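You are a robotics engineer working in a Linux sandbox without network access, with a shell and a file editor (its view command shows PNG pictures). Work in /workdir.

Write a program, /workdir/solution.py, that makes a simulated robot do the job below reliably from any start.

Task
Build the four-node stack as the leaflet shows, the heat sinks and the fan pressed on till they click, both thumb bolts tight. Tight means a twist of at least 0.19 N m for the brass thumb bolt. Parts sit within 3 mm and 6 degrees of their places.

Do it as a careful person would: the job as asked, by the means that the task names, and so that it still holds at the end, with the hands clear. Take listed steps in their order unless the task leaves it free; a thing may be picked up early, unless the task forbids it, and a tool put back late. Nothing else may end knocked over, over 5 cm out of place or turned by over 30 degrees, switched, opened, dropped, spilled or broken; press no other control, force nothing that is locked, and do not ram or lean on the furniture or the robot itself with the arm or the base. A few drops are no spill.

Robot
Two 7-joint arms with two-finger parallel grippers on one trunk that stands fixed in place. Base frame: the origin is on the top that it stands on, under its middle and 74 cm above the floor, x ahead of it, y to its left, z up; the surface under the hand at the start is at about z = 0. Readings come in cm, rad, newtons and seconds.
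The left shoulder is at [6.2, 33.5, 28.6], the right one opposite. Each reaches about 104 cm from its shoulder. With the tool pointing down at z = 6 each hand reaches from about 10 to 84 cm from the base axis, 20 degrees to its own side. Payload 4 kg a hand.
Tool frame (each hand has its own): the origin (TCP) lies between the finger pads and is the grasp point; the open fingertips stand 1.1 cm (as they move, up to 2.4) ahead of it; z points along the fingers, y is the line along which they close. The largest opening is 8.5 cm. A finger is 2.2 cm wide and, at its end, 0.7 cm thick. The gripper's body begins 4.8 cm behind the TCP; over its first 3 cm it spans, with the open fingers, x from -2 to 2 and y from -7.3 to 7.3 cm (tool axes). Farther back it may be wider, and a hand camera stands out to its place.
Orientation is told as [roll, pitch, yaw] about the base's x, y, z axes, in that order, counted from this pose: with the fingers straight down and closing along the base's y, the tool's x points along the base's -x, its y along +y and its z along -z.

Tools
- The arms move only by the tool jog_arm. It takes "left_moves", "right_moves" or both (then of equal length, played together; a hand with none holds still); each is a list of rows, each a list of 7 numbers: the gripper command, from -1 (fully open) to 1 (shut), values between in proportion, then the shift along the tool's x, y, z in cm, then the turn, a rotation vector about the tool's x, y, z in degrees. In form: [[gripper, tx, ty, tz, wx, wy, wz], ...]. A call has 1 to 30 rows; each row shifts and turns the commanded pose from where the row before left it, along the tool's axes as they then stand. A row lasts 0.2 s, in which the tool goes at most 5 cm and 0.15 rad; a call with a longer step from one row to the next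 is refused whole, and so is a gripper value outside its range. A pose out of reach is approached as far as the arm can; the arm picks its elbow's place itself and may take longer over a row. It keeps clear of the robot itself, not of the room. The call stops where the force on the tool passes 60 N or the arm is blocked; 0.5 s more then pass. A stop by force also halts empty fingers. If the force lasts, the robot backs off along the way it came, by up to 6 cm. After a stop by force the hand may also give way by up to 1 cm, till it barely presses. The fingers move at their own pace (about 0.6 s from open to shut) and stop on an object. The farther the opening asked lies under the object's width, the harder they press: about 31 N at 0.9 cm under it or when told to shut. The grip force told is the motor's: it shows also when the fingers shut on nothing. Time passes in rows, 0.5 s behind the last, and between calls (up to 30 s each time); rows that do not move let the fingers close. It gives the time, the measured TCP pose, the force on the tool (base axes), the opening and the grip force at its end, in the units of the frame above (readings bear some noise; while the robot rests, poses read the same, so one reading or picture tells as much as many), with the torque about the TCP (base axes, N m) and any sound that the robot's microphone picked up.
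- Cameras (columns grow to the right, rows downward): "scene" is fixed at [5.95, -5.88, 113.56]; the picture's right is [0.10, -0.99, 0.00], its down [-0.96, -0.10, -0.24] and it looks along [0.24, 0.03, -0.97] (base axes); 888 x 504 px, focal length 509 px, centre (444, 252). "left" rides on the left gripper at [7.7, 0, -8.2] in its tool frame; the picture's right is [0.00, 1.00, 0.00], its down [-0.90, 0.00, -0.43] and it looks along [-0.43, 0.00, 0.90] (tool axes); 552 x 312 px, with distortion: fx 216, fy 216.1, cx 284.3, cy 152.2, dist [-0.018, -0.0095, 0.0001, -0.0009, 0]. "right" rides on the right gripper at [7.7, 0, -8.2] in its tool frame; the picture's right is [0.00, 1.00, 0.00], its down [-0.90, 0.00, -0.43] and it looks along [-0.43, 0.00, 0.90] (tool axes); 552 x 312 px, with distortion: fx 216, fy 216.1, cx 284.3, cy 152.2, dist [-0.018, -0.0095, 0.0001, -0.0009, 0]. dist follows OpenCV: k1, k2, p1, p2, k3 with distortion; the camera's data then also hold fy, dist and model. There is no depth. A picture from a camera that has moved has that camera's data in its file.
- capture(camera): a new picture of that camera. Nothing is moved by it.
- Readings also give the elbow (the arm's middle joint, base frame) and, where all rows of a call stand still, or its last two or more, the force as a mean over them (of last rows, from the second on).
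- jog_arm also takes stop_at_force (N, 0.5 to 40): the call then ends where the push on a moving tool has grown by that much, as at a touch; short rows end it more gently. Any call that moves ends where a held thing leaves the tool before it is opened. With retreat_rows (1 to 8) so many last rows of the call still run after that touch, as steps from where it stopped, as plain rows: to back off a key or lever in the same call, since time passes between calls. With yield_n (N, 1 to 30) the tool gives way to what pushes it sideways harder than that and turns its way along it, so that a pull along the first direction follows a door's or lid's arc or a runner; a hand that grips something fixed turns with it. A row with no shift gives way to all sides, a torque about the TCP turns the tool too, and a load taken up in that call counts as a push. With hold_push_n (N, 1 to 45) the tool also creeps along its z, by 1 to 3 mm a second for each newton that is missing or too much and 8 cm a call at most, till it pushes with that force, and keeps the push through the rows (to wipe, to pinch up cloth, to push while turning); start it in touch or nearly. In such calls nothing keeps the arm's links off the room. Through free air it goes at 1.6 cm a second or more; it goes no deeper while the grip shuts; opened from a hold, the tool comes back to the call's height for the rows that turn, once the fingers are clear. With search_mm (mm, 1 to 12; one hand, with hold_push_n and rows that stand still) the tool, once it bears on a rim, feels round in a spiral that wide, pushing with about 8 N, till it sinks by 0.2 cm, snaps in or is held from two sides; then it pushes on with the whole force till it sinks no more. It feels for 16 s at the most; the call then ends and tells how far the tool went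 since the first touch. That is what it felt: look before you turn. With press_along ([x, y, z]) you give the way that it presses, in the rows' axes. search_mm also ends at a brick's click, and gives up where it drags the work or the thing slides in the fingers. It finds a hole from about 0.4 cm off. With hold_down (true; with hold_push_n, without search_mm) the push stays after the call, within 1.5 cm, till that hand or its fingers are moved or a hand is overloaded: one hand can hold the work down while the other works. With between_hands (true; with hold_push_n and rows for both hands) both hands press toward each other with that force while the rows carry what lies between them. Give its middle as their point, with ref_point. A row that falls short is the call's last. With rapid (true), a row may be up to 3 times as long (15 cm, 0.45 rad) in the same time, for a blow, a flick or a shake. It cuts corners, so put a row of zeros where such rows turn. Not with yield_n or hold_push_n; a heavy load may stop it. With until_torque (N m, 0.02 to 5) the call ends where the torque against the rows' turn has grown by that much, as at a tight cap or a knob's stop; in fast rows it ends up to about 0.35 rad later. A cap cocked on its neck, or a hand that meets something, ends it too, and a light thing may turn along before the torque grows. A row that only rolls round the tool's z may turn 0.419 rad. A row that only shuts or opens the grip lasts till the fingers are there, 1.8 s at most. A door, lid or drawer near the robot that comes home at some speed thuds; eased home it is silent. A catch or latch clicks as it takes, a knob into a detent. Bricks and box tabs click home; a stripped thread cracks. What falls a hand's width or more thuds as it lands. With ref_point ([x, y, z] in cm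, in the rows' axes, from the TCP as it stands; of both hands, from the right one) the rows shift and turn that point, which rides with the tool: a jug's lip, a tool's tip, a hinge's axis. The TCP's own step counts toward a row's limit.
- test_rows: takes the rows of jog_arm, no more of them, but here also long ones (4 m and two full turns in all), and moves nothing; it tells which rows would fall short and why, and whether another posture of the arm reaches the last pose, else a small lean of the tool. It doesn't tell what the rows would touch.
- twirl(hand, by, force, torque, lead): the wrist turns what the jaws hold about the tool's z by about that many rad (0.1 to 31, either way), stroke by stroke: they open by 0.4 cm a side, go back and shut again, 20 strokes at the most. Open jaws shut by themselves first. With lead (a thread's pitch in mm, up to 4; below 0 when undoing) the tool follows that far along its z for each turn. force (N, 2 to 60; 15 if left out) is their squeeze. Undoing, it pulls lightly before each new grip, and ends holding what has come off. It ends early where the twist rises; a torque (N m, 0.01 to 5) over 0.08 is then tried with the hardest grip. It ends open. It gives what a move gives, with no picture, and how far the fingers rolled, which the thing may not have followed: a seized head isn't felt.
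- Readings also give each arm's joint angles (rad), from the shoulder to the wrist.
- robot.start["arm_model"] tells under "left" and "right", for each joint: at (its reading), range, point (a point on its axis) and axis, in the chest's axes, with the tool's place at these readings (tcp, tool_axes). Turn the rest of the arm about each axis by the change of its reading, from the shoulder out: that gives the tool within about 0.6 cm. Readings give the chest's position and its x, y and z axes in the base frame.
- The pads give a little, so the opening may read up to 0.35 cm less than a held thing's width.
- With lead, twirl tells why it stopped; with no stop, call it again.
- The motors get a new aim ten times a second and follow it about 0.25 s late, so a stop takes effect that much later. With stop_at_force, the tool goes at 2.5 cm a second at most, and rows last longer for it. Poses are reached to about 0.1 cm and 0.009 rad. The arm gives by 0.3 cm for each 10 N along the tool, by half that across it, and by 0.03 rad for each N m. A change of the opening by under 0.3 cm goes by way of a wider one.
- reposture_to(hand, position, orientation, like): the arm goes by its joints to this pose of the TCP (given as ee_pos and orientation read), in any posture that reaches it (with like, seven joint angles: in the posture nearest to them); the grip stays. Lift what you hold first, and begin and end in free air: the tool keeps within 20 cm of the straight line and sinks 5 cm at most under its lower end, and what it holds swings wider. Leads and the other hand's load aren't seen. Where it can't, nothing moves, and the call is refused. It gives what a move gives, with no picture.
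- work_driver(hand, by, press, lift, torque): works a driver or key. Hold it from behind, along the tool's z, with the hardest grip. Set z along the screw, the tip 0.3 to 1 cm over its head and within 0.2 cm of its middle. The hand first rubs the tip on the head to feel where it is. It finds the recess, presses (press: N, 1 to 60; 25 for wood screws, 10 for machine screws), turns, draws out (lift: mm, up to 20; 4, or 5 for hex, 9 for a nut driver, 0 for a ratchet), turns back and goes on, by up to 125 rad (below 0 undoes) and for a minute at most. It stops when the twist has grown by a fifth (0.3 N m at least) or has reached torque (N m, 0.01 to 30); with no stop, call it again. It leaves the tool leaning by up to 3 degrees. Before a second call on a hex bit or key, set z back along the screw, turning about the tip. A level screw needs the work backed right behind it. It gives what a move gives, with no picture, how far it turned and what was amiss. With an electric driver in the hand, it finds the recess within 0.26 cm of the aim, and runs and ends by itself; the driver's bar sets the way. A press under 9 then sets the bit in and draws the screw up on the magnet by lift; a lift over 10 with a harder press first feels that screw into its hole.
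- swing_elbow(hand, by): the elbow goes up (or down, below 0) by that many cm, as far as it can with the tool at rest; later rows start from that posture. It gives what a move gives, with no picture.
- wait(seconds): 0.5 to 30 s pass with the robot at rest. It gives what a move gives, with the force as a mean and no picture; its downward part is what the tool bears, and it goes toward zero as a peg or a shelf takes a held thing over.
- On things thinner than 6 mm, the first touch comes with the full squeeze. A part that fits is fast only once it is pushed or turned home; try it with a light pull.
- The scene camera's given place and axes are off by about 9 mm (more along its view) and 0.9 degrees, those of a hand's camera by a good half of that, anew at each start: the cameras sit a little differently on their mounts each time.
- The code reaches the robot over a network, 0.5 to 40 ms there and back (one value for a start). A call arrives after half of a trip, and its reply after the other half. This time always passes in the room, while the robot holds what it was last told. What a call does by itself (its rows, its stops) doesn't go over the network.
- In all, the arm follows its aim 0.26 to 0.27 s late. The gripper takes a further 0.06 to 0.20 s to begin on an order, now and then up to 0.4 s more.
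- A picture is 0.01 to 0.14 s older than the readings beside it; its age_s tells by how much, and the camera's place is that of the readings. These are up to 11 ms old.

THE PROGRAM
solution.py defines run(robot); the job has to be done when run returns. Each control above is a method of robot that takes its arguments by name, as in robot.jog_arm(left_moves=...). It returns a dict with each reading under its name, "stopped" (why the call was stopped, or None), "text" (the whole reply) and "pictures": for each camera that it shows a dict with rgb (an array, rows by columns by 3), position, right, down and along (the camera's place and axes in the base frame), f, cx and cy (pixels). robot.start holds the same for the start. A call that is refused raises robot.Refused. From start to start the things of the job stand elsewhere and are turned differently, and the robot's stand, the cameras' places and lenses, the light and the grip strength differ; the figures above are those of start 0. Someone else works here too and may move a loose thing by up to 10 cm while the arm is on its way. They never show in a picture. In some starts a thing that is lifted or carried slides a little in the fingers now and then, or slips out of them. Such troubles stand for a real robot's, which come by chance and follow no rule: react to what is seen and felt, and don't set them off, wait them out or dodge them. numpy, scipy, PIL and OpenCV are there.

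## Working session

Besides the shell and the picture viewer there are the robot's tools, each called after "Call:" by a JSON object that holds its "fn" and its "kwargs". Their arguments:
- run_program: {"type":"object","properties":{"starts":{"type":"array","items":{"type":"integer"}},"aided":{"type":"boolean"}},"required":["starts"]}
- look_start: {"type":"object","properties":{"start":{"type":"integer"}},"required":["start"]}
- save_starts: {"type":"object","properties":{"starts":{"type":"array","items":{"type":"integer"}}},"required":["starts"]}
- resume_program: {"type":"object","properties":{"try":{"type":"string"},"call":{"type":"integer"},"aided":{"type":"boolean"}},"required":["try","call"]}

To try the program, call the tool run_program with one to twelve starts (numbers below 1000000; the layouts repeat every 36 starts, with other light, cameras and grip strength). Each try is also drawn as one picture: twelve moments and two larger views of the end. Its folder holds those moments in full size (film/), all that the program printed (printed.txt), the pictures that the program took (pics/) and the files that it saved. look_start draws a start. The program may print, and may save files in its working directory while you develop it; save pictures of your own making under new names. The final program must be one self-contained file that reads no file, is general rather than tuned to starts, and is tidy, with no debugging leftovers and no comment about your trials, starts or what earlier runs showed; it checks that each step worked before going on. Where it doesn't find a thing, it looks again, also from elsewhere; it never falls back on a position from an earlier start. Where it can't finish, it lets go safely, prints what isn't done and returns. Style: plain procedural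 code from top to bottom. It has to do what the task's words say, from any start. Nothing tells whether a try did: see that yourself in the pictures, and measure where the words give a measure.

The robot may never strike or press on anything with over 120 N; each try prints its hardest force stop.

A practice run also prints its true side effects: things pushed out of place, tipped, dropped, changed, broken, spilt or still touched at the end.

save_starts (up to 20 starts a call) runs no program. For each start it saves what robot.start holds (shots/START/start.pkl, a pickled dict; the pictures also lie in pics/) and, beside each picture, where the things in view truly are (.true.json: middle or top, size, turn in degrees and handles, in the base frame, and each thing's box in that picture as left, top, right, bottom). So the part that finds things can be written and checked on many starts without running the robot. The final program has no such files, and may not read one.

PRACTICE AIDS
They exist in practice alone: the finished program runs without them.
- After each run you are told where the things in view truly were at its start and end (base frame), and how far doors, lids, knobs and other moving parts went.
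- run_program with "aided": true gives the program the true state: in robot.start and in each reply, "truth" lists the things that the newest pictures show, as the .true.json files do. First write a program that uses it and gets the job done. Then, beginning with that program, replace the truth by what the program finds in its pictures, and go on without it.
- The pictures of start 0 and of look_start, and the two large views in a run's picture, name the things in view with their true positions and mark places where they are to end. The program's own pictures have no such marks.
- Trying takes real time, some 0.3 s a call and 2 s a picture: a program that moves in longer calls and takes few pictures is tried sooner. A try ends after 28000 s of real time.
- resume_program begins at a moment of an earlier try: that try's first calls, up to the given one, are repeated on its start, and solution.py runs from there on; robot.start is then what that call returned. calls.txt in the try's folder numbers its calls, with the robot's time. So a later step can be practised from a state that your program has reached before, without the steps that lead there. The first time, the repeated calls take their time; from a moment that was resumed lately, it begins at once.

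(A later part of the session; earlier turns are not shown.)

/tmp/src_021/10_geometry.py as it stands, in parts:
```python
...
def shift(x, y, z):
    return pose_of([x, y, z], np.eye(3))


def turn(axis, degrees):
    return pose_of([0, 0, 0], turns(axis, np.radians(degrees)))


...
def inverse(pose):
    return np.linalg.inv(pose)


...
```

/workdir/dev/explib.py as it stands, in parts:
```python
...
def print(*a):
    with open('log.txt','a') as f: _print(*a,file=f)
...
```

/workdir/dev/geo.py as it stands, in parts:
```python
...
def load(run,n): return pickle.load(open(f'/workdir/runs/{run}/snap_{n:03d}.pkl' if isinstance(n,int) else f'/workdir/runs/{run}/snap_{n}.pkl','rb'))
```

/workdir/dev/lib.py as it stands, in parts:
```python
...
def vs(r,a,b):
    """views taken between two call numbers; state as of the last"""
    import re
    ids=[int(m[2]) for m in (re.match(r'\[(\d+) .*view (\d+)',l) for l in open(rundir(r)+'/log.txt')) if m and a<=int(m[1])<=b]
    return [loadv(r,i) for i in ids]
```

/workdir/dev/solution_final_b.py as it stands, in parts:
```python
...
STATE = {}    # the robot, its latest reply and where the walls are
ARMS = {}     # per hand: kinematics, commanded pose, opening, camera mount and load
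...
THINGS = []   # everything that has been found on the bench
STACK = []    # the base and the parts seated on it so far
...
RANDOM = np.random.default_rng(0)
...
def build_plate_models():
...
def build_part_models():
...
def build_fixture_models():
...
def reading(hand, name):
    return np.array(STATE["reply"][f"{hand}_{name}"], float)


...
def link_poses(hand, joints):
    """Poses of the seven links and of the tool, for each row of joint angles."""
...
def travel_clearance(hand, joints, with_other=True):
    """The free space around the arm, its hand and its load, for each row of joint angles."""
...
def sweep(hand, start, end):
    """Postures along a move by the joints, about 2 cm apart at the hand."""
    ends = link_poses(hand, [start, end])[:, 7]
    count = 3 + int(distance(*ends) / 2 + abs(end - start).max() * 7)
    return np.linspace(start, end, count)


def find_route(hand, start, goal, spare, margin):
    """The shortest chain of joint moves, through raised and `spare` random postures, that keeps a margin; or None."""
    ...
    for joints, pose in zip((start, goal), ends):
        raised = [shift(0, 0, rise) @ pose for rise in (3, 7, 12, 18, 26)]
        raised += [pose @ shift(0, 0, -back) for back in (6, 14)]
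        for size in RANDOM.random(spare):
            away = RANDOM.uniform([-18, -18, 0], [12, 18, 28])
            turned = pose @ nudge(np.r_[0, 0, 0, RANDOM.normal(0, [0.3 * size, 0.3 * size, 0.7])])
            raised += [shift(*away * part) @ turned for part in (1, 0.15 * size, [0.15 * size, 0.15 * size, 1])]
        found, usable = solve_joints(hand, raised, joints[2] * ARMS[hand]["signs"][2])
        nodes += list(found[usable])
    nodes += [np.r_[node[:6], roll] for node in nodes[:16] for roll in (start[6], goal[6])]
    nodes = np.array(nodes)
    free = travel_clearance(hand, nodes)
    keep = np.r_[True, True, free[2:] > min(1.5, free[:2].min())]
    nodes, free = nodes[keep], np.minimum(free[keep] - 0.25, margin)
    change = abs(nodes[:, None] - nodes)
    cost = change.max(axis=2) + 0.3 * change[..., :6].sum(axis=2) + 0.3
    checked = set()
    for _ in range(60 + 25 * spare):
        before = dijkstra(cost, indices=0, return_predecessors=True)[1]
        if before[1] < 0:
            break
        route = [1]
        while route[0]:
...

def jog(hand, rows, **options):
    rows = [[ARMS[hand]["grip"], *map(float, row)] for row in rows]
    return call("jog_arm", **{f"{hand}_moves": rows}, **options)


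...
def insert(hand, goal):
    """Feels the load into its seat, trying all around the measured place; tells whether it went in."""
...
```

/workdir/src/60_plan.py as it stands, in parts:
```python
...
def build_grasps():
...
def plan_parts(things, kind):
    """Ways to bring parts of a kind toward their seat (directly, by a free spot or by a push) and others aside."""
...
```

View /workdir/viz/a.png

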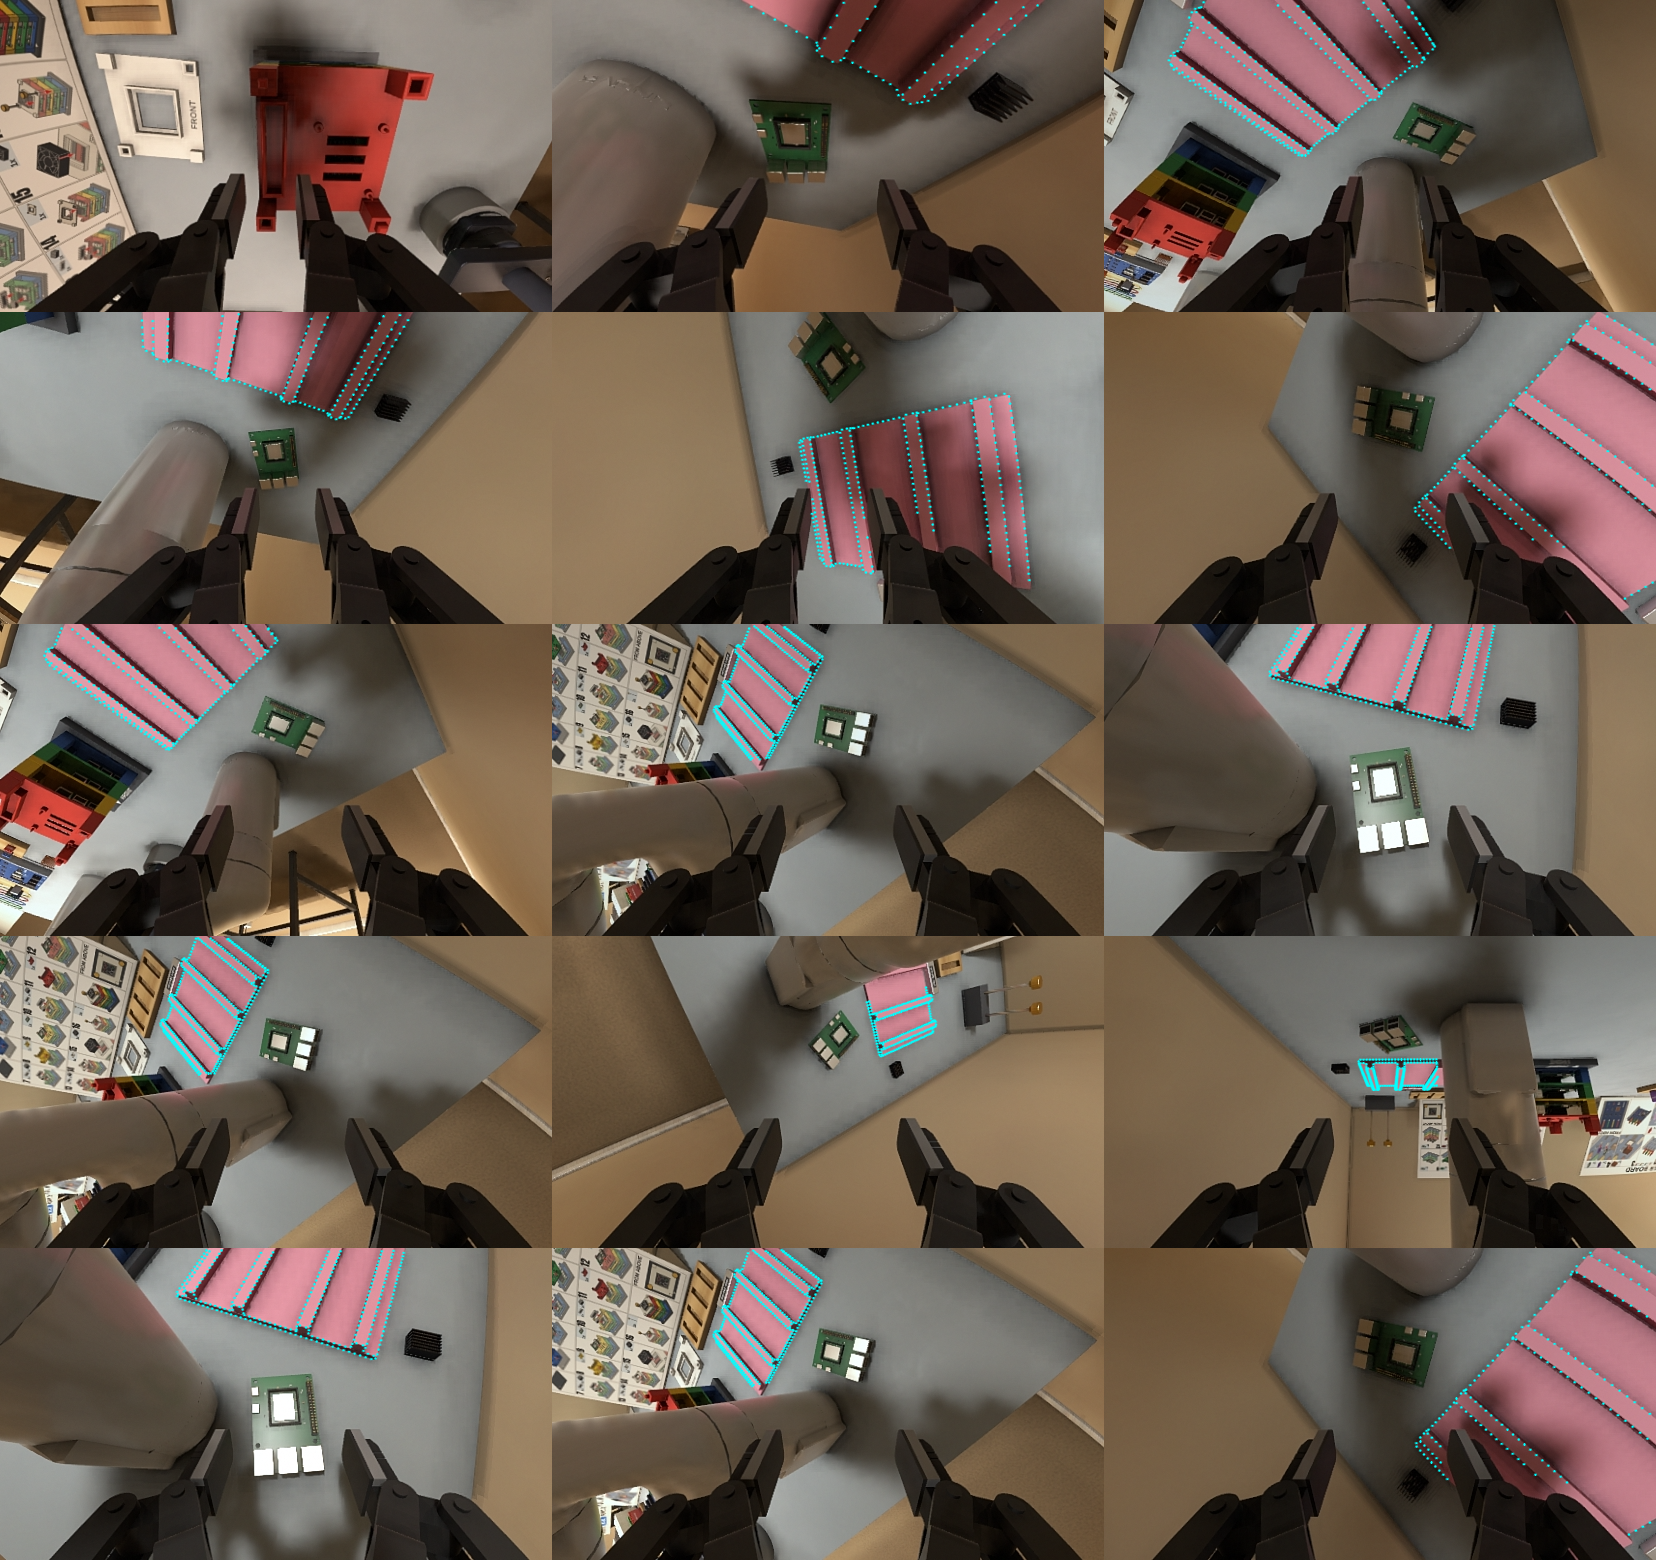

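```bash
cd /workdir && cat > dev/route2.py <<'E'
exec(open('/workdir/dev/lib.py').read()); build_plate_models();build_part_models();build_fixture_models();build_grasps()
import re,copy
# collect route problems: pick plans for the board at several moments, in (empty) and out (loaded)
def problems():
    f='/tmp/probs.pkl'
    if os.path.exists(f): return pickle.load(open(f,'rb'))
    out=[]
    for c,p in ((466,(8.72,-43.42,-153.7)),(524,(8.74,-43.28,-156)),(582,(7.15,-43.9,-157.4)),(713,(5.9,-44.26,-157.5)),(943,(3.57,-45.38,-159.8))):
        vs('37_372',c-1,c)
        b={'kind':'board','pose':shift(p[0],p[1],0)@turn(2,p[2]),'seated':False,'sure':True}; THINGS.append(b)
        P=sorted(plan_parts([b],'board'),key=lambda q:q['cost']); seen=set()
        for q in P:
            k=np.round(q['tool'][:3,0]).tobytes()
            if k in seen or q['job']=='push': continue
            seen.add(k);h=q['hand']
            STATE['reply'][h+'_opening']=q['opening']
            out.append(copy.deepcopy((f'{c} in',h,q['posture'],ARMS,THINGS,STACK,STATE)))
            a,t,s,st=copy.deepcopy((ARMS,THINGS,STACK,STATE))
            st['reply'][h+'_opening']=5.3; st['reply'][h+'_joint angles']=q['posture']; a[h]['load']=t[-1]; t[-1]['in hand']=inverse(q['tool'])@b['pose']
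            out.append((f'{c} out',h,q['arrival'],a,t,s,st))
    pickle.dump(out,open(f,'wb')); return out
def setup(p):
    ARMS.clear();ARMS.update(p[3]);THINGS[:]=p[4];STACK[:]=p[5];STATE.clear();STATE.update(p[6]); return p[1],reading(p[1],'joint angles'),p[2]
if __name__=='__main__':
  for p in problems():
    h,s,g=setup(p); t=time.time(); res=None
    for spare, margin in ((0, 1.8), (12, 1.8), (12, 0.9), (40, 0.3)):
        r=find_route(h,s,g,spare,margin)
        if r is not None: res=(spare,margin,len(r));break
    print(p[0],h,s,g,travel_clearance(h,np.array([s,g])),res,f'{time.time()-t:.1f}s',flush=True)
  t=time.time();travel_clearance(h,np.linspace(s,g,100));print(time.time()-t, ARMS[h]['limits'],ARMS[h]['signs'])
E
export OMP_NUM_THREADS=1 OPENBLAS_NUM_THREADS=1; python dev/route2.py; grep -n "def clearance" -B45 -A25 src/10_geometry.py
```

```text
466 in right [ 0.26  0.41 -0.06  2.27  0.36  1.03  2.27] [-2.62  0.73 -0.3   2.38 -0.18  0.79  2.85] [2.89 0.54] None 5.2s
466 out right [-2.62  0.73 -0.3   2.38 -0.18  0.79  2.85] [ 0.39  0.83 -0.    1.82 -1.11  0.91  2.49] [0.74 3.  ] None 3.2s
582 in right [-0.28  0.69 -0.01  2.08  0.23  1.24  0.1 ] [-2.56  0.55 -0.3   2.46 -0.16  0.66 -0.34] [3.   1.07] None 5.2s
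582 out right [-2.56  0.55 -0.3   2.46 -0.16  0.66 -0.34] [ 0.41  0.63 -0.    2.09 -1.28  0.53 -0.83] [1.36 3.  ] None 4.6s
713 in right [-0.02  0.13 -0.01  2.11  0.19  1.4   0.28] [-2.58  0.56 -0.3   2.44 -0.14  0.68 -0.34] [3.   1.67] None 5.0s
713 out right [-2.58  0.56 -0.3   2.44 -0.14  0.68 -0.34] [ 0.55  0.77 -0.    1.71 -0.68  0.95 -0.81] [1.63 3.  ] None 5.1s
943 in right [-0.1   0.11 -0.09  2.13  0.19  1.41  0.28] [-2.4   0.54 -0.    2.38 -0.29  0.77 -0.12] [3.   0.95] None 4.8s
943 out right [-2.4   0.54 -0.    2.38 -0.29  0.77 -0.12] [ 0.52  0.65 -0.    2.04 -1.18  0.56 -0.88] [0.95 3.  ] None 5.4s
0.0034766197204589844 [3.05 2.2  3.05 2.53 3.05 2.04 3.05] [ 1.  1. -1.  1. -1.  1. -1.]
67-    """Boxes (low corner, high corner) as solids: rows of centre, axes, half sizes and rounding."""
68-    boxes = np.array(boxes, float)
69-    solids = np.zeros((len(boxes), 16))
70-    solids[:, :3] = apply(pose, (boxes[:, :3] + boxes[:, 3:6]) / 2)
71-    solids[:, 3:12] = pose[:3, :3].ravel()
72-    solids[:, 12:15] = (boxes[:, 3:6] - boxes[:, :3]) / 2
73-    solids[:, 15] = radius
74-    return solids
75-
76-
77-def axes_of(solids):
78-    return solids[..., 3:12].reshape(solids.shape[:-1] + (3, 3))
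79-
80-
81-def placed(solids, poses):
82-    """One copy of the solids for each pose."""
83-    poses = np.reshape(poses, (-1, 4, 4))
84-    copies = np.repeat(solids[None], len(poses), axis=0)
85-    copies[..., :3] = solids[:, :3] @ poses[:, :3, :3].transpose(0, 2, 1) + poses[:, None, :3, 3]
86-    copies[..., 3:12] = (poses[:, None, :3, :3] @ axes_of(solids)).reshape(len(poses), len(solids), 9)
87-    return copies
88-
89-
90-def extents(solids):
91-    return np.einsum("...ij,...j->...i", abs(axes_of(solids)), solids[..., 12:15]) + solids[..., 15:]
92-
93-
94-def gaps(first, second):
95-    """Lower bound of the gap within each pair of solids, by separating axes."""
96-    back = axes_of(first).transpose(0, 2, 1)
97-    rotation = back @ axes_of(second)
98-    size = abs(rotation)
99-    offset = np.einsum("nij,nj->ni", back, second[:, :3] - first[:, :3])
100-    a, b = first[:, 12:15], second[:, 12:15]
101-    faces_a = abs(offset) - a - np.einsum("nij,nj->ni", size, b)
102-    faces_b = abs(np.einsum("ni,nij->nj", offset, rotation)) - b - np.einsum("ni,nij->nj", a, size)
103-    p, q = [1, 2, 0], [2, 0, 1]
104-    across = abs(offset[:, q, None] * rotation[:, p] - offset[:, p, None] * rotation[:, q])
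105-    across -= a[:, p, None] * size[:, q] + a[:, q, None] * size[:, p]
106-    across -= b[:, None, p] * size[:, :, q] + b[:, None, q] * size[:, :, p]
107-    across = np.where(size < 0.999, across / np.sqrt(np.maximum(1 - size ** 2, 1e-3)), -99)
108-    gap = np.maximum(np.maximum(faces_a, faces_b).max(axis=1), across.max(axis=(1, 2)))
109-    return gap - first[:, 15] - second[:, 15]
110-
111-
112:def clearance(groups, obstacles, enough=3.0):
113-    """For each group of solids, its smallest gap to the obstacles, up to `enough`."""
114-    result = np.full(len(groups), float(enough))
115-    if not len(groups) or not len(obstacles):
116-        return result
117-    reach, size = extents(groups) + enough, extents(obstacles)
118-    low, high = groups[..., :3] - reach, groups[..., :3] + reach
119-    near = ((obstacles[:, :3] + size > low.min(axis=(0, 1))) & (obstacles[:, :3] - size < high.max(axis=(0, 1))))
120-    obstacles, size = obstacles[near.all(axis=1)], size[near.all(axis=1)]
121-    for first in range(0, len(groups), 100):
122-        part = slice(first, first + 100)
123-        close = True
124-        for axis in range(3):
125-            close = close & (high[part, :, None, axis] > obstacles[:, axis] - size[:, axis])
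126-            close = close & (low[part, :, None, axis] < obstacles[:, axis] + size[:, axis])
127-        group, solid, obstacle = np.nonzero(close)
128-        np.minimum.at(result, first + group, gaps(groups[first + group, solid], obstacles[obstacle]))
129-    return result
130-
131-
132-def ray_depths(origins, directions, solids):
133-    """Where each ray enters each solid, in lengths of its direction; infinite if it misses."""
134-    axes = axes_of(solids)
135-    enter, leave = -np.inf, np.inf
136-    for k in range(3):
137-        start = np.reshape(origins, (-1, 3)) @ axes[:, :, k].T - (solids[:, :3] * axes[:, :, k]).sum(axis=1)
```

```bash
cd /workdir && cat > dev/route3.py <<'E'
__name__='x'
exec(open('/workdir/dev/route2.py').read())

def free_stretch(hand, start, end, margin):
    """The postures of a move by the joints up to where it gets too tight; a tight start may be left gradually."""
    path = sweep(hand, start, end)
    room = travel_clearance(hand, path)
    return path[np.logical_and.accumulate(room >= np.minimum(room[0] - 0.25 + 0.06 * np.arange(len(path)), margin))]


def grow_route(hand, start, goal, margin):
    """A chain of joint moves out of a narrow place, from two random trees that grow till they meet; or None."""
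    trees, reach = [[[start]], [[goal]]], ARMS[hand]["limits"] - 0.2
    low, high = np.maximum([-9, -0.9, -0.6, 0.5, -1.5, -9, -9], -reach), np.minimum([9, 1.3, 0.6, 9, 1.5, 9, 9], reach)
    for number in range(1500):
        target, chains = RANDOM.uniform(low, high), {}
        for side in (number % 2, 1 - number % 2):
            tips = np.array([chain[-1] for chain in trees[side]])
            chain = trees[side][np.argmin(abs(tips - target) @ [3, 3, 2, 2, 0.7, 1, 0.4])]
            path = free_stretch(hand, chain[-1], target, margin)
            if len(path) < 3:
                break
            chains[side] = chain + [path[-1]]
            trees[side].append(chains[side])
            if len(chains) == 2 and np.allclose(path[-1], target):
                route = chains[0] + chains[1][-2::-1]
                print(number,len(route),end=' ')
                short=[0]
                while short[-1]<len(route)-1:
                    a=short[-1]
                    short.append(max(b for b in range(a+1,len(route)) if b==a+1 or np.allclose(free_stretch(hand,route[a],route[b],margin)[-1],route[b])))
                return np.array(route)[short]
            target = path[-1]
    return None
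for p in problems():
  for k in range(3):
    h,s,g=setup(p); t=time.time()
    r=grow_route(h,s,g,1.8)
    print(p[0],None if r is None else (len(r),round(abs(np.diff(r,axis=0)).max(axis=1).sum(),1)),f'{time.time()-t:.1f}s',flush=True)
  if r is not None: print(np.c_[r,link_poses(h,r)[:,7,:3,3]])
E
export OMP_NUM_THREADS=1 OPENBLAS_NUM_THREADS=1; python dev/route3.py
```

```text
217 17 466 in (6, np.float64(10.5)) 0.7s
288 13 466 in (10, np.float64(11.5)) 1.0s
816 16 466 in (9, np.float64(15.3)) 2.8s
[[  0.26   0.41  -0.06   2.27   0.36   1.03   2.27  23.25 -36.68  13.48]
 [  0.17  -0.07   0.17   2.21   0.45  -1.04  -1.81  55.82 -21.78  65.41]
 [ -1.2   -0.54  -0.32   0.88   0.81  -1.     0.21  19.96   3.37 112.13]
 [ -1.69  -0.36  -0.12   1.04   0.35  -0.16   0.94  11.46 -53.44 118.97]
 [ -2.33  -0.73  -0.08   1.28   0.3   -1.46  -2.04  38.4  -14.83 104.42]
 [ -2.63  -0.06   0.48   2.27  -0.48   0.28   1.95 -36.37 -38.56  27.79]
 [ -2.6    0.62  -0.21   2.34  -0.18   0.56   2.12  -4.19 -50.03   4.1 ]
 [ -2.59   0.71  -0.25   2.36  -0.1    0.64   2.45   0.38 -46.28   4.1 ]
 [ -2.62   0.73  -0.3    2.38  -0.18   0.79   2.85   5.4  -44.97   7.58]]
869 21 466 out (9, np.float64(9.2)) 3.3s
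762 16 466 out (9, np.float64(12.3)) 2.9s
332 15 466 out (5, np.float64(9.3)) 1.2s
[[ -2.62   0.73  -0.3    2.38  -0.18   0.79   2.85   5.4  -44.97   7.58]
 [ -2.76  -0.68   0.33   2.3   -0.31   0.93   1.46 -15.84 -42.01  36.44]
 [ -2.46  -0.29   0.21   0.87  -0.8   -1.3    2.36  -0.41  -6.57 112.08]
 [  0.5   -0.35  -0.45   1.22  -0.9    0.29  -0.26  14.18   7.91 100.32]
 [  0.39   0.83  -0.     1.82  -1.11   0.91   2.49  39.74   4.6    7.59]]
336 17 582 in (8, np.float64(15.0)) 1.2s
350 16 582 in (13, np.float64(10.9)) 1.3s
163 17 582 in (8, np.float64(14.5)) 0.7s
[[ -0.28   0.69  -0.01   2.08   0.23   1.24   0.1   19.21 -43.23  11.92]
 [  1.43  -0.46  -0.11   1.46  -0.91  -0.87  -2.29  21.2  -16.71 106.92]
 [ -1.79  -0.09  -0.26   0.98   0.2   -1.15   1.3   14.48 -45.41 119.45]
 [ -2.54  -0.59   0.53   1.3    0.8   -0.52   2.64  -8.56 -21.61 114.08]
 [ -2.2   -0.07   0.5    2.28  -0.31   1.06  -2.33  -8.15 -49.52  22.37]
 [ -2.57   0.42  -0.22   2.41  -0.2    0.48  -0.31  -6.   -51.74   7.28]
 [ -2.57   0.51  -0.3    2.42  -0.2    0.65  -0.36   1.47 -48.54   7.89]
 [ -2.56   0.55  -0.3    2.46  -0.16   0.66  -0.34   3.59 -45.46   7.69]]
360 16 582 out (7, np.float64(11.5)) 1.4s
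152 18 582 out (7, np.float64(13.7)) 0.7s
1126 22 582 out (6, np.float64(11.7)) 3.8s
[[ -2.56   0.55  -0.3    2.46  -0.16   0.66  -0.34   3.59 -45.46   7.69]
 [ -2.38  -0.18   0.56   1.92  -0.05   1.38  -1.06 -17.96 -39.62  33.3 ]
 [ -2.69  -0.18   0.38   1.77  -1.21  -0.15  -0.15 -49.99 -30.38  68.98]
 [ -1.74  -0.58  -0.49   0.76   1.49  -1.45  -2.73  48.74  -6.3   89.46]
 [  0.55  -0.23  -0.46   1.94   1.22  -0.78   1.35   9.98  17.84  65.97]
 [  0.41   0.63  -0.     2.09  -1.28   0.53  -0.83  40.69  -1.63   7.7 ]]
1168 18 713 in (8, np.float64(10.0)) 3.6s
94 12 713 in (6, np.float64(10.5)) 0.3s
370 13 713 in (7, np.float64(12.9)) 1.1s
[[ -0.02   0.13  -0.01   2.11   0.19   1.4    0.28  21.3  -38.75  24.09]
 [ -0.32  -0.68  -0.06   1.3   -0.33   0.67  -0.59  28.25 -30.06  95.78]
 [ -2.03  -0.14  -0.12   1.18  -0.48  -1.41   1.22  -9.86 -39.87 112.16]
 [ -2.78  -0.31   0.14   0.86   0.71   0.55  -2.41 -24.45 -25.61 110.96]
 [ -2.65  -0.87   0.05   1.94   0.94   1.27   1.74 -15.53 -15.63  58.94]
 [ -2.58   0.17  -0.21   2.33  -0.11   0.99   0.77  -2.67 -45.99  16.04]
 [ -2.58   0.56  -0.3    2.44  -0.14   0.68  -0.34   2.7  -45.66   7.69]]
263 20 713 out (5, np.float64(8.8)) 0.9s
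1269 16 713 out (7, np.float64(12.7)) 4.0s
716 21 713 out (6, np.float64(10.7)) 2.3s
[[ -2.58   0.56  -0.3    2.44  -0.14   0.68  -0.34   2.7  -45.66   7.69]
 [ -2.79  -0.64   0.56   1.62   0.17   0.86  -1.42 -26.36 -12.73  66.5 ]
 [ -2.25  -0.44  -0.33   0.72  -0.97  -0.53   2.53   9.93 -25.33 125.83]
 [  0.68  -0.41  -0.32   0.83  -0.22   0.94   1.01   9.09  -2.77 100.89]
 [  1.    -0.51   0.4    1.84   0.64   1.37   0.83  37.4  -36.36  46.3 ]
 [  0.55   0.77  -0.     1.71  -0.68   0.95  -0.81  35.22   3.7    7.69]]
445 14 943 in (8, np.float64(9.5)) 1.5s
848 16 943 in (9, np.float64(9.2)) 2.7s
109 10 943 in (8, np.float64(11.0)) 0.4s
[[ -0.1    0.11  -0.09   2.13   0.19   1.41   0.28  20.36 -38.79  24.18]
 [ -0.04  -0.27   0.52   0.88  -1.18   1.48  -0.23  34.53 -26.47  93.2 ]
 [ -1.74  -0.54   0.3    0.73  -0.9   -0.62  -1.25 -11.4   -3.4  119.7 ]
 [ -1.88  -0.79   0.08   1.21   0.89   0.96  -0.02 -17.56 -29.22  95.41]
 [ -2.24  -0.88  -0.36   2.16   0.32   1.47   1.88  -4.04 -38.4   38.81]
 [ -2.47   0.24   0.23   1.69   0.72   1.76   2.46 -25.97 -27.17  40.28]
 [ -2.66   0.78   0.28   2.15  -0.7    1.33   0.29  -4.48 -53.26  12.26]
 [ -2.4    0.54  -0.     2.38  -0.29   0.77  -0.12   0.32 -46.65   7.68]]
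816 17 943 out (7, np.float64(11.2)) 2.8s
469 20 943 out (7, np.float64(11.3)) 1.5s
774 18 943 out (7, np.float64(11.3)) 2.4s
[[ -2.4    0.54  -0.     2.38  -0.29   0.77  -0.12   0.32 -46.65   7.68]
 [ -2.44   0.44  -0.01   2.32  -0.17   0.67  -0.02  -7.9  -49.29   7.88]
 [ -2.4   -0.58   0.17   2.03   1.43   1.73   1.71 -16.15  -7.9   59.79]
 [ -1.76  -0.42   0.15   0.54   1.2    0.24   0.16  -4.1  -22.61 127.23]
 [  0.24  -0.11  -0.42   0.61   1.01  -1.03   0.61  -5.85  -8.27 117.53]
 [ -0.18  -0.7   -0.24   1.31   0.01   1.53   2.49  23.14 -26.52  69.12]
 [  0.52   0.65  -0.     2.04  -1.18   0.56  -0.88  37.51   3.     7.7 ]]
```

```bash
cd /workdir && python - <<'E'
import sys; sys.path.insert(0,'dev'); from sub import *
sub('30_','''        nodes += list(found[usable])
''','''        nodes += list(found[usable])
    for joints in (start, goal):
        folded = np.array([joints[0], -0.5, 0, 1.15, 0, 1.95, joints[6]])
        some = joints + np.clip(RANDOM.normal(np.linspace(0, 1.6, 3 * spare), 0.25, (7, 3 * spare)).T, 0, 1) * (folded - joints)
        some[:, 0] = np.clip(RANDOM.normal(some[:, 0], 0.12), -2.9, 2.9)
        nodes += list(some)
''')
E
cat > dev/route4.py <<'E'
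__name__='x'
exec(open('/workdir/dev/route2.py').read())
for p in problems():
  for k in range(4):
    h,s,g=setup(p); t=time.time(); res=None
    for spare, margin in ((0, 1.8), (12, 1.8), (12, 0.9), (40, 0.3)):
        r=find_route(h,s,g,spare,margin)
        if r is not None: res=(spare,margin,len(r));break
    print(p[0],res,f'{time.time()-t:.1f}s',flush=True)
  if r is not None: print(np.c_[r,link_poses(h,r)[:,7,:3,3]])
E
export OMP_NUM_THREADS=1 OPENBLAS_NUM_THREADS=1; python dev/route4.py
```

```text
466 in None 7.2s
466 in None 6.5s
466 in None 6.9s
466 in None 6.4s
466 out None 6.7s
466 out None 6.7s
466 out None 6.9s
466 out None 6.9s
582 in None 6.8s
582 in None 6.7s
582 in None 6.1s
582 in None 6.1s
582 out None 6.1s
582 out None 6.2s
582 out None 6.5s
582 out None 6.7s
713 in None 6.2s
713 in None 6.2s
713 in None 6.0s
713 in None 5.8s
713 out None 6.3s
713 out None 5.8s
713 out None 5.6s
713 out None 6.1s
943 in None 6.0s
943 in None 5.9s
943 in None 5.8s
943 in None 5.9s
943 out None 6.4s
943 out None 6.2s
943 out None 6.2s
943 out None 6.1s
```

```bash
cd /workdir && cat > dev/route5.py <<'E'
__name__='x'
exec(open('/workdir/dev/route2.py').read())
P=problems()
for p in (P[0],P[3]):
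  h,s,g=setup(p); e=g if 'in' in p[0] else s
  print(p[0])
  R=[]
  for q2,q4,q6 in product(np.arange(-.8,.11,.1),np.arange(.5,2.1,.15),(1.5,1.95)):
    a=np.array([0,q2,0,q4,0,q6,e[6]]); b=a.copy(); b[0]=e[0]
    R.append((travel_clearance(h,sweep(h,a,b)).min(),q2,q4,q6))
  for r in sorted(R)[::-1][:12]: print(np.array(r))
  a=np.array([0,-.5,0,1.15,0,1.95,e[6]]); b=a.copy(); b[0]=e[0]
  print(travel_clearance(h,sweep(h,a,b)))
  print(travel_clearance(h,sweep(h,e,b)))
E
export OMP_NUM_THREADS=1 OPENBLAS_NUM_THREADS=1; python dev/route5.py
```

```text
466 in
[ 3.  -0.3  2.   1.5]
[ 3.   -0.3   1.85  1.95]
[ 3.   -0.3   1.7   1.95]
[ 3.   -0.3   1.55  1.95]
[ 3.   -0.3   1.4   1.95]
[ 3.   -0.3   0.5   1.95]
[ 3.  -0.4  2.   1.5]
[ 3.   -0.4   1.85  1.95]
[ 3.   -0.4   1.7   1.95]
[ 3.   -0.4   1.55  1.95]
[ 3.   -0.4   1.4   1.95]
[ 3.   -0.4   1.25  1.95]
[3. 3. 3. 3. 3. 3. 3. 3. 3. 3. 3. 3. 3. 3. 3. 3. 3. 3. 3. 3. 3. 3. 3. 3. 3. 3. 3. 3. 3. 3. 3. 3. 3. 3. 3.]
[ 0.54  0.22 -0.26 -0.71 -1.12 -1.49 -1.81 -2.09 -2.32 -2.5  -2.62 -2.68 -2.69 -2.64 -2.52 -2.34 -2.09 -1.98 -1.92 -1.79 -1.58 -1.31 -0.96 -0.55 -0.06  0.44  1.    1.62  2.31  3.    3.    3.    3.    3.    3.    3.
  3.    3.    3.    3.  ]
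582 out
[ 3.   -0.3   0.5   1.95]
[ 3.   -0.4   1.55  1.95]
[ 3.   -0.4   1.1   1.95]
[ 3.   -0.4   0.95  1.95]
[ 3.   -0.4   0.8   1.95]
[ 3.   -0.4   0.65  1.95]
[ 3.   -0.4   0.5   1.95]
[ 3.   -0.5   1.55  1.95]
[ 3.   -0.5   1.4   1.95]
[ 3.   -0.5   1.25  1.95]
[ 3.   -0.5   1.1   1.95]
[ 3.   -0.5   0.95  1.95]
[3. 3. 3. 3. 3. 3. 3. 3. 3. 3. 3. 3. 3. 3. 3. 3. 3. 3. 3. 3. 3. 3. 3. 3. 3. 3. 3. 3. 3. 3. 3. 3. 3. 3. 3.]
[ 1.36  1.27  0.73  0.23 -0.23 -0.64 -1.01 -1.34 -1.61 -1.82 -1.98 -2.3  -2.54 -2.72 -2.82 -2.88 -2.89 -2.82 -2.71 -2.59 -2.39 -2.11 -1.77 -1.35 -0.86 -0.3   0.34  1.04  1.81  2.64  3.    3.    3.    3.    3.    3.
  3.    3.    3.    3.  ]
```

```bash
cd /workdir && python - <<'E'
import sys; sys.path.insert(0,'dev'); from sub import *
sub('30_','''    for joints in (start, goal):
        folded = np.array([joints[0], -0.5, 0, 1.15, 0, 1.95, joints[6]])
        some = joints + np.clip(RANDOM.normal(np.linspace(0, 1.6, 3 * spare), 0.25, (7, 3 * spare)).T, 0, 1) * (folded - joints)
        some[:, 0] = np.clip(RANDOM.normal(some[:, 0], 0.12), -2.9, 2.9)
        nodes += list(some)
''','')
sub('30_','''def jog(hand''','''def folded_route(hand, start, goal, spare, margin):
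    """A route on which the arm folds up over its column to swing past the wall; or None."""
    stops = [start, *[np.array([end[0], -0.5, 0, 1.25, 0, 1.95, end[6]]) for end in (start, goal)], goal]
    legs = [find_route(hand, first, last, spare, margin) for first, last in zip(stops, stops[1:])]
    return None if any(leg is None for leg in legs) else np.vstack([start] + [leg[1:] for leg in legs])


def jog(hand''')
E
cat > dev/route4.py <<'E'
__name__='x'
exec(open('/workdir/dev/route2.py').read())
for p in problems():
  for k in range(4):
    h,s,g=setup(p); t=time.time(); res=None
    for spare, margin in ((0, 1.8), (12, 1.8), (12, 0.9), (40, 0.3)):
        r=folded_route(h,s,g,spare,margin)
        if r is not None: res=(spare,margin,len(r));break
    print(p[0],res,f'{time.time()-t:.1f}s',flush=True)
  if r is not None: print(np.c_[r,link_poses(h,r)[:,7,:3,3]])
E
export OMP_NUM_THREADS=1 OPENBLAS_NUM_THREADS=1; python dev/route4.py
```

```text
466 in None 0.8s
466 in None 0.7s
466 in None 0.9s
466 in (40, 0.3, 6) 0.8s
[[  0.26   0.41  -0.06   2.27   0.36   1.03   2.27  23.25 -36.68  13.48]
 [  0.26  -0.5    0.     1.25   0.     1.95   2.27  19.96 -29.1   60.52]
 [ -2.62  -0.5    0.     1.25   0.     1.95   2.85  -6.46 -40.36  60.52]
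 [ -2.71  -0.03  -0.3    2.04  -0.28   1.79   1.17   5.52 -44.91  33.81]
 [ -2.68   0.71  -0.3    2.4   -0.2    0.78   2.22   5.07 -44.79   8.01]
 [ -2.62   0.73  -0.3    2.38  -0.18   0.79   2.85   5.4  -44.97   7.58]]
466 out None 0.1s
466 out (40, 0.3, 6) 0.2s
466 out None 0.3s
466 out (40, 0.3, 5) 0.2s
[[ -2.62   0.73  -0.3    2.38  -0.18   0.79   2.85   5.4  -44.97   7.58]
 [ -2.58  -0.19  -0.3    2.26  -0.3    1.21   2.89   2.43 -50.35  24.59]
 [ -2.62  -0.5    0.     1.25   0.     1.95   2.85  -6.46 -40.36  60.52]
 [  0.39  -0.5    0.     1.25   0.     1.95   2.49  19.36 -27.39  60.52]
 [  0.39   0.83  -0.     1.82  -1.11   0.91   2.49  39.74   4.6    7.59]]
582 in (40, 0.3, 5) 0.5s
582 in (12, 0.9, 6) 0.3s
582 in (12, 1.8, 5) 0.1s
582 in (12, 0.9, 6) 0.3s
[[ -0.28   0.69  -0.01   2.08   0.23   1.24   0.1   19.21 -43.23  11.92]
 [ -0.28  -0.5    0.     1.25   0.     1.95   0.1   19.95 -36.88  60.51]
 [ -2.56  -0.5    0.     1.25   0.     1.95  -0.34  -5.97 -41.12  60.51]
 [ -2.71  -0.11  -0.3    2.03  -0.24   1.72   0.51   3.57 -45.41  32.89]
 [ -2.72   0.31  -0.3    2.33  -0.21   0.89  -0.65  -2.25 -48.78  13.61]
 [ -2.56   0.55  -0.3    2.46  -0.16   0.66  -0.34   3.59 -45.46   7.69]]
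582 out (12, 0.9, 5) 0.3s
582 out None 0.4s
582 out None 0.4s
582 out None 0.4s
713 in (40, 0.3, 5) 0.3s
713 in (12, 0.9, 5) 0.3s
713 in (12, 1.8, 5) 0.2s
713 in (12, 0.9, 5) 0.3s
[[ -0.02   0.13  -0.01   2.11   0.19   1.4    0.28  21.3  -38.75  24.09]
 [ -0.02  -0.5    0.     1.25   0.     1.95   0.28  20.48 -33.17  60.51]
 [ -2.58  -0.5    0.     1.25   0.     1.95  -0.34  -6.13 -40.88  60.51]
 [ -2.68   0.16  -0.3    2.39  -0.26   1.02  -0.02   2.32 -46.84  16.79]
 [ -2.58   0.56  -0.3    2.44  -0.14   0.68  -0.34   2.7  -45.66   7.69]]
713 out None 0.5s
713 out (40, 0.3, 6) 0.5s
713 out (40, 0.3, 5) 0.5s
713 out (40, 0.3, 5) 0.5s
[[ -2.58   0.56  -0.3    2.44  -0.14   0.68  -0.34   2.7  -45.66   7.69]
 [ -2.74   0.35  -0.3    2.38  -0.25   0.96  -1.07   2.23 -46.34  14.2 ]
 [ -2.58  -0.5    0.     1.25   0.     1.95  -0.34  -6.13 -40.88  60.51]
 [  0.55  -0.5    0.     1.25   0.     1.95  -0.81  18.26 -25.29  60.52]
 [  0.55   0.77  -0.     1.71  -0.68   0.95  -0.81  35.22   3.7    7.69]]
943 in (12, 1.8, 6) 0.4s
943 in (12, 1.8, 7) 0.6s
943 in (12, 0.9, 5) 1.0s
943 in (12, 1.8, 6) 0.4s
[[ -0.1    0.11  -0.09   2.13   0.19   1.41   0.28  20.36 -38.79  24.18]
 [ -0.1   -0.5    0.     1.25   0.     1.95   0.28  20.41 -34.38  60.51]
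 [ -2.4   -0.5    0.     1.25   0.     1.95  -0.12  -4.62 -42.83  60.51]
 [ -2.4    0.08  -0.     2.13  -0.2    1.46  -0.31   0.34 -46.67  25.7 ]
 [ -2.53   0.44  -0.     2.38  -0.29   0.87  -0.12  -0.31 -45.99  10.76]
 [ -2.4    0.54  -0.     2.38  -0.29   0.77  -0.12   0.32 -46.65   7.68]]
943 out (12, 1.8, 5) 0.1s
943 out (12, 0.9, 5) 0.4s
943 out (12, 1.8, 5) 0.2s
943 out (12, 1.8, 5) 0.2s
[[ -2.4    0.54  -0.     2.38  -0.29   0.77  -0.12   0.32 -46.65   7.68]
 [ -2.56   0.15  -0.     2.25  -0.32   1.31  -0.91   1.23 -47.45  21.85]
 [ -2.4   -0.5    0.     1.25   0.     1.95  -0.12  -4.62 -42.83  60.51]
 [  0.52  -0.5    0.     1.25   0.     1.95  -0.88  18.47 -25.63  60.52]
 [  0.52   0.65  -0.     2.04  -1.18   0.56  -0.88  37.51   3.     7.7 ]]
```

```bash
cd /workdir && python - <<'E'
import sys; sys.path.insert(0,'dev'); from sub import *
put('30_','folded_route','''def free_end(hand, start, end):
    """How far a move by the joints gets before there is too little room; a tight start may be left gradually."""
    path = sweep(hand, start, end)
    room = travel_clearance(hand, path)
    return path[np.logical_and.accumulate(room > np.minimum(room[0] - 0.2 + 0.05 * np.arange(len(path)), 1.5))][-1]


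def grow_route(hand, start, goal):
    """The postures that lead on to a goal through a narrow place, from two random trees grown till they meet."""
    trees, limits = [[[start]], [[goal]]], ARMS[hand]["limits"] - 0.08
    low, high = np.clip([np.minimum(start, goal) - 0.35, np.maximum(start, goal) + 0.35], -limits, limits)
    targets = RANDOM.uniform(low, high, (2000, 7))
    for target in targets[travel_clearance(hand, targets) > 1.8]:
        chains = [min(tree, key=lambda chain: abs(chain[-1] - target).sum()) for tree in trees]
        chains = [chain + [free_end(hand, chain[-1], target)] for chain in chains]
        if np.allclose(chains[0][-1], chains[1][-1]):
            route, rest = [start], chains[0][1:] + chains[1][-2::-1]
            while rest:
                skip = max(i for i, node in enumerate(rest) if not i or np.allclose(free_end(hand, route[-1], node), node))
                route, rest = route + [rest[skip]], rest[skip + 1:]
            return route[1:]
        for tree, chain in zip(trees, chains):
            before, after = travel_clearance(hand, chain[-2:])
            tree += [chain] * bool(after > min(before, 1.5))
    return []


def folded_route(hand, start, goal):
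    """A route on which the arm folds up over its column, and so can swing past the wall; or None."""
    stops = [start, *[np.array([end[0], -0.5, 0, 1.25, 0, 1.95, end[6]]) for end in (start, goal)], goal]
    legs = [grow_route(hand, first, last) for first, last in zip(stops, stops[1:])]
    return sum(legs, [start]) if all(legs) else None
''')
E
cat > dev/route4.py <<'E'
__name__='x'
exec(open('/workdir/dev/route2.py').read())
for p in problems():
  for k in range(5):
    h,s,g=setup(p); t=time.time(); res=None
    r=folded_route(h,s,g)
    print(p[0],r and (len(r),round(min(travel_clearance(h,np.linspace(a,b,100)).min() for a,b in zip(r,r[1:])),2)),f'{time.time()-t:.1f}s',end='; ')
  print()
  if r is not None: print(np.c_[r,link_poses(h,r)[:,7,:3,3]])
E
export OMP_NUM_THREADS=1 OPENBLAS_NUM_THREADS=1; python dev/route4.py
```

```text
466 in (6, np.float64(0.54)) 0.2s; 466 in (6, np.float64(0.52)) 0.2s; 466 in (7, np.float64(0.54)) 0.4s; 466 in (6, np.float64(0.54)) 0.2s; 466 in (5, np.float64(0.41)) 0.2s; 
[[  0.26   0.41  -0.06   2.27   0.36   1.03   2.27  23.25 -36.68  13.48]
 [  0.26  -0.5    0.     1.25   0.     1.95   2.27  19.96 -29.1   60.52]
 [ -2.62  -0.5    0.     1.25   0.     1.95   2.85  -6.46 -40.36  60.52]
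 [ -2.82   0.96   0.19   1.85   0.19   1.33   2.82 -14.87 -28.38   7.52]
 [ -2.62   0.73  -0.3    2.38  -0.18   0.79   2.85   5.4  -44.97   7.58]]
466 out (5, np.float64(0.74)) 0.2s; 466 out (5, np.float64(0.74)) 0.2s; 466 out (5, np.float64(0.74)) 0.2s; 466 out (5, np.float64(0.74)) 0.2s; 466 out (5, np.float64(0.7)) 0.2s; 
[[ -2.62   0.73  -0.3    2.38  -0.18   0.79   2.85   5.4  -44.97   7.58]
 [ -2.79   0.46  -0.07   2.04  -0.49   1.64   2.85  -0.99 -52.26  27.  ]
 [ -2.62  -0.5    0.     1.25   0.     1.95   2.85  -6.46 -40.36  60.52]
 [  0.39  -0.5    0.     1.25   0.     1.95   2.49  19.36 -27.39  60.52]
 [  0.39   0.83  -0.     1.82  -1.11   0.91   2.49  39.74   4.6    7.59]]
582 in (6, np.float64(1.07)) 0.2s; 582 in (5, np.float64(1.07)) 0.2s; 582 in (6, np.float64(1.07)) 0.2s; 582 in (6, np.float64(1.07)) 0.2s; 582 in (6, np.float64(1.07)) 0.2s; 
[[ -0.28   0.69  -0.01   2.08   0.23   1.24   0.1   19.21 -43.23  11.92]
 [ -0.28  -0.5    0.     1.25   0.     1.95   0.1   19.95 -36.88  60.51]
 [ -2.56  -0.5    0.     1.25   0.     1.95  -0.34  -5.97 -41.12  60.51]
 [ -2.72   0.03  -0.02   2.15   0.04   0.6   -0.06 -28.51 -48.52  23.54]
 [ -2.56   0.41  -0.27   2.38  -0.12   0.73  -0.32  -1.25 -48.1    9.74]
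 [ -2.56   0.55  -0.3    2.46  -0.16   0.66  -0.34   3.59 -45.46   7.69]]
582 out (5, np.float64(1.36)) 0.2s; 582 out (5, np.float64(1.36)) 0.2s; 582 out (5, np.float64(1.36)) 0.2s; 582 out (6, np.float64(1.33)) 0.2s; 582 out (5, np.float64(1.36)) 0.2s; 
[[ -2.56   0.55  -0.3    2.46  -0.16   0.66  -0.34   3.59 -45.46   7.69]
 [ -2.67   0.12   0.11   2.1   -0.33   1.51  -0.4   -3.45 -47.48  26.74]
 [ -2.56  -0.5    0.     1.25   0.     1.95  -0.34  -5.97 -41.12  60.51]
 [  0.41  -0.5    0.     1.25   0.     1.95  -0.83  19.25 -27.14  60.52]
 [  0.41   0.63  -0.     2.09  -1.28   0.53  -0.83  40.69  -1.63   7.7 ]]
713 in (5, np.float64(1.57)) 0.1s; 713 in (6, np.float64(1.57)) 0.4s; 713 in (5, np.float64(1.67)) 0.3s; 713 in (5, np.float64(1.67)) 0.1s; 713 in (5, np.float64(1.67)) 0.1s; 
[[ -0.02   0.13  -0.01   2.11   0.19   1.4    0.28  21.3  -38.75  24.09]
 [ -0.02  -0.5    0.     1.25   0.     1.95   0.28  20.48 -33.17  60.51]
 [ -2.58  -0.5    0.     1.25   0.     1.95  -0.34  -6.13 -40.88  60.51]
 [ -2.79   0.26   0.11   2.43  -0.05   0.35  -0.06 -20.99 -39.72  10.18]
 [ -2.58   0.56  -0.3    2.44  -0.14   0.68  -0.34   2.7  -45.66   7.69]]
713 out (5, np.float64(1.63)) 0.2s; 713 out (5, np.float64(1.63)) 0.2s; 713 out (5, np.float64(1.63)) 0.2s; 713 out (5, np.float64(1.63)) 0.2s; 713 out (5, np.float64(1.44)) 0.2s; 
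[[ -2.58   0.56  -0.3    2.44  -0.14   0.68  -0.34   2.7  -45.66   7.69]
 [ -2.7   -0.67  -0.03   2.36   0.27   0.91  -0.51 -15.58 -37.    32.1 ]
 [ -2.58  -0.5    0.     1.25   0.     1.95  -0.34  -6.13 -40.88  60.51]
 [  0.55  -0.5    0.     1.25   0.     1.95  -0.81  18.26 -25.29  60.52]
 [  0.55   0.77  -0.     1.71  -0.68   0.95  -0.81  35.22   3.7    7.69]]
943 in (6, np.float64(0.95)) 0.2s; 943 in (5, np.float64(0.95)) 0.1s; 943 in (5, np.float64(0.95)) 0.1s; 943 in (5, np.float64(0.95)) 0.1s; 943 in (5, np.float64(0.95)) 0.2s; 
[[ -0.1    0.11  -0.09   2.13   0.19   1.41   0.28  20.36 -38.79  24.18]
 [ -0.1   -0.5    0.     1.25   0.     1.95   0.28  20.41 -34.38  60.51]
 [ -2.4   -0.5    0.     1.25   0.     1.95  -0.12  -4.62 -42.83  60.51]
 [ -2.66  -0.71  -0.1    2.01   0.34   1.55  -0.21  -8.46 -31.09  41.44]
 [ -2.4    0.54  -0.     2.38  -0.29   0.77  -0.12   0.32 -46.65   7.68]]
943 out (5, np.float64(0.95)) 0.1s; 943 out (5, np.float64(0.95)) 0.2s; 943 out (5, np.float64(0.95)) 0.2s; 943 out (5, np.float64(0.95)) 0.2s; 943 out (5, np.float64(0.95)) 0.2s; 
[[ -2.4    0.54  -0.     2.38  -0.29   0.77  -0.12   0.32 -46.65   7.68]
 [ -2.52  -0.71   0.02   2.25   0.29   1.22  -0.29 -11.43 -35.17  33.83]
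 [ -2.4   -0.5    0.     1.25   0.     1.95  -0.12  -4.62 -42.83  60.51]
 [  0.52  -0.5    0.     1.25   0.     1.95  -0.88  18.47 -25.63  60.52]
 [  0.52   0.65  -0.     2.04  -1.18   0.56  -0.88  37.51   3.     7.7 ]]
```

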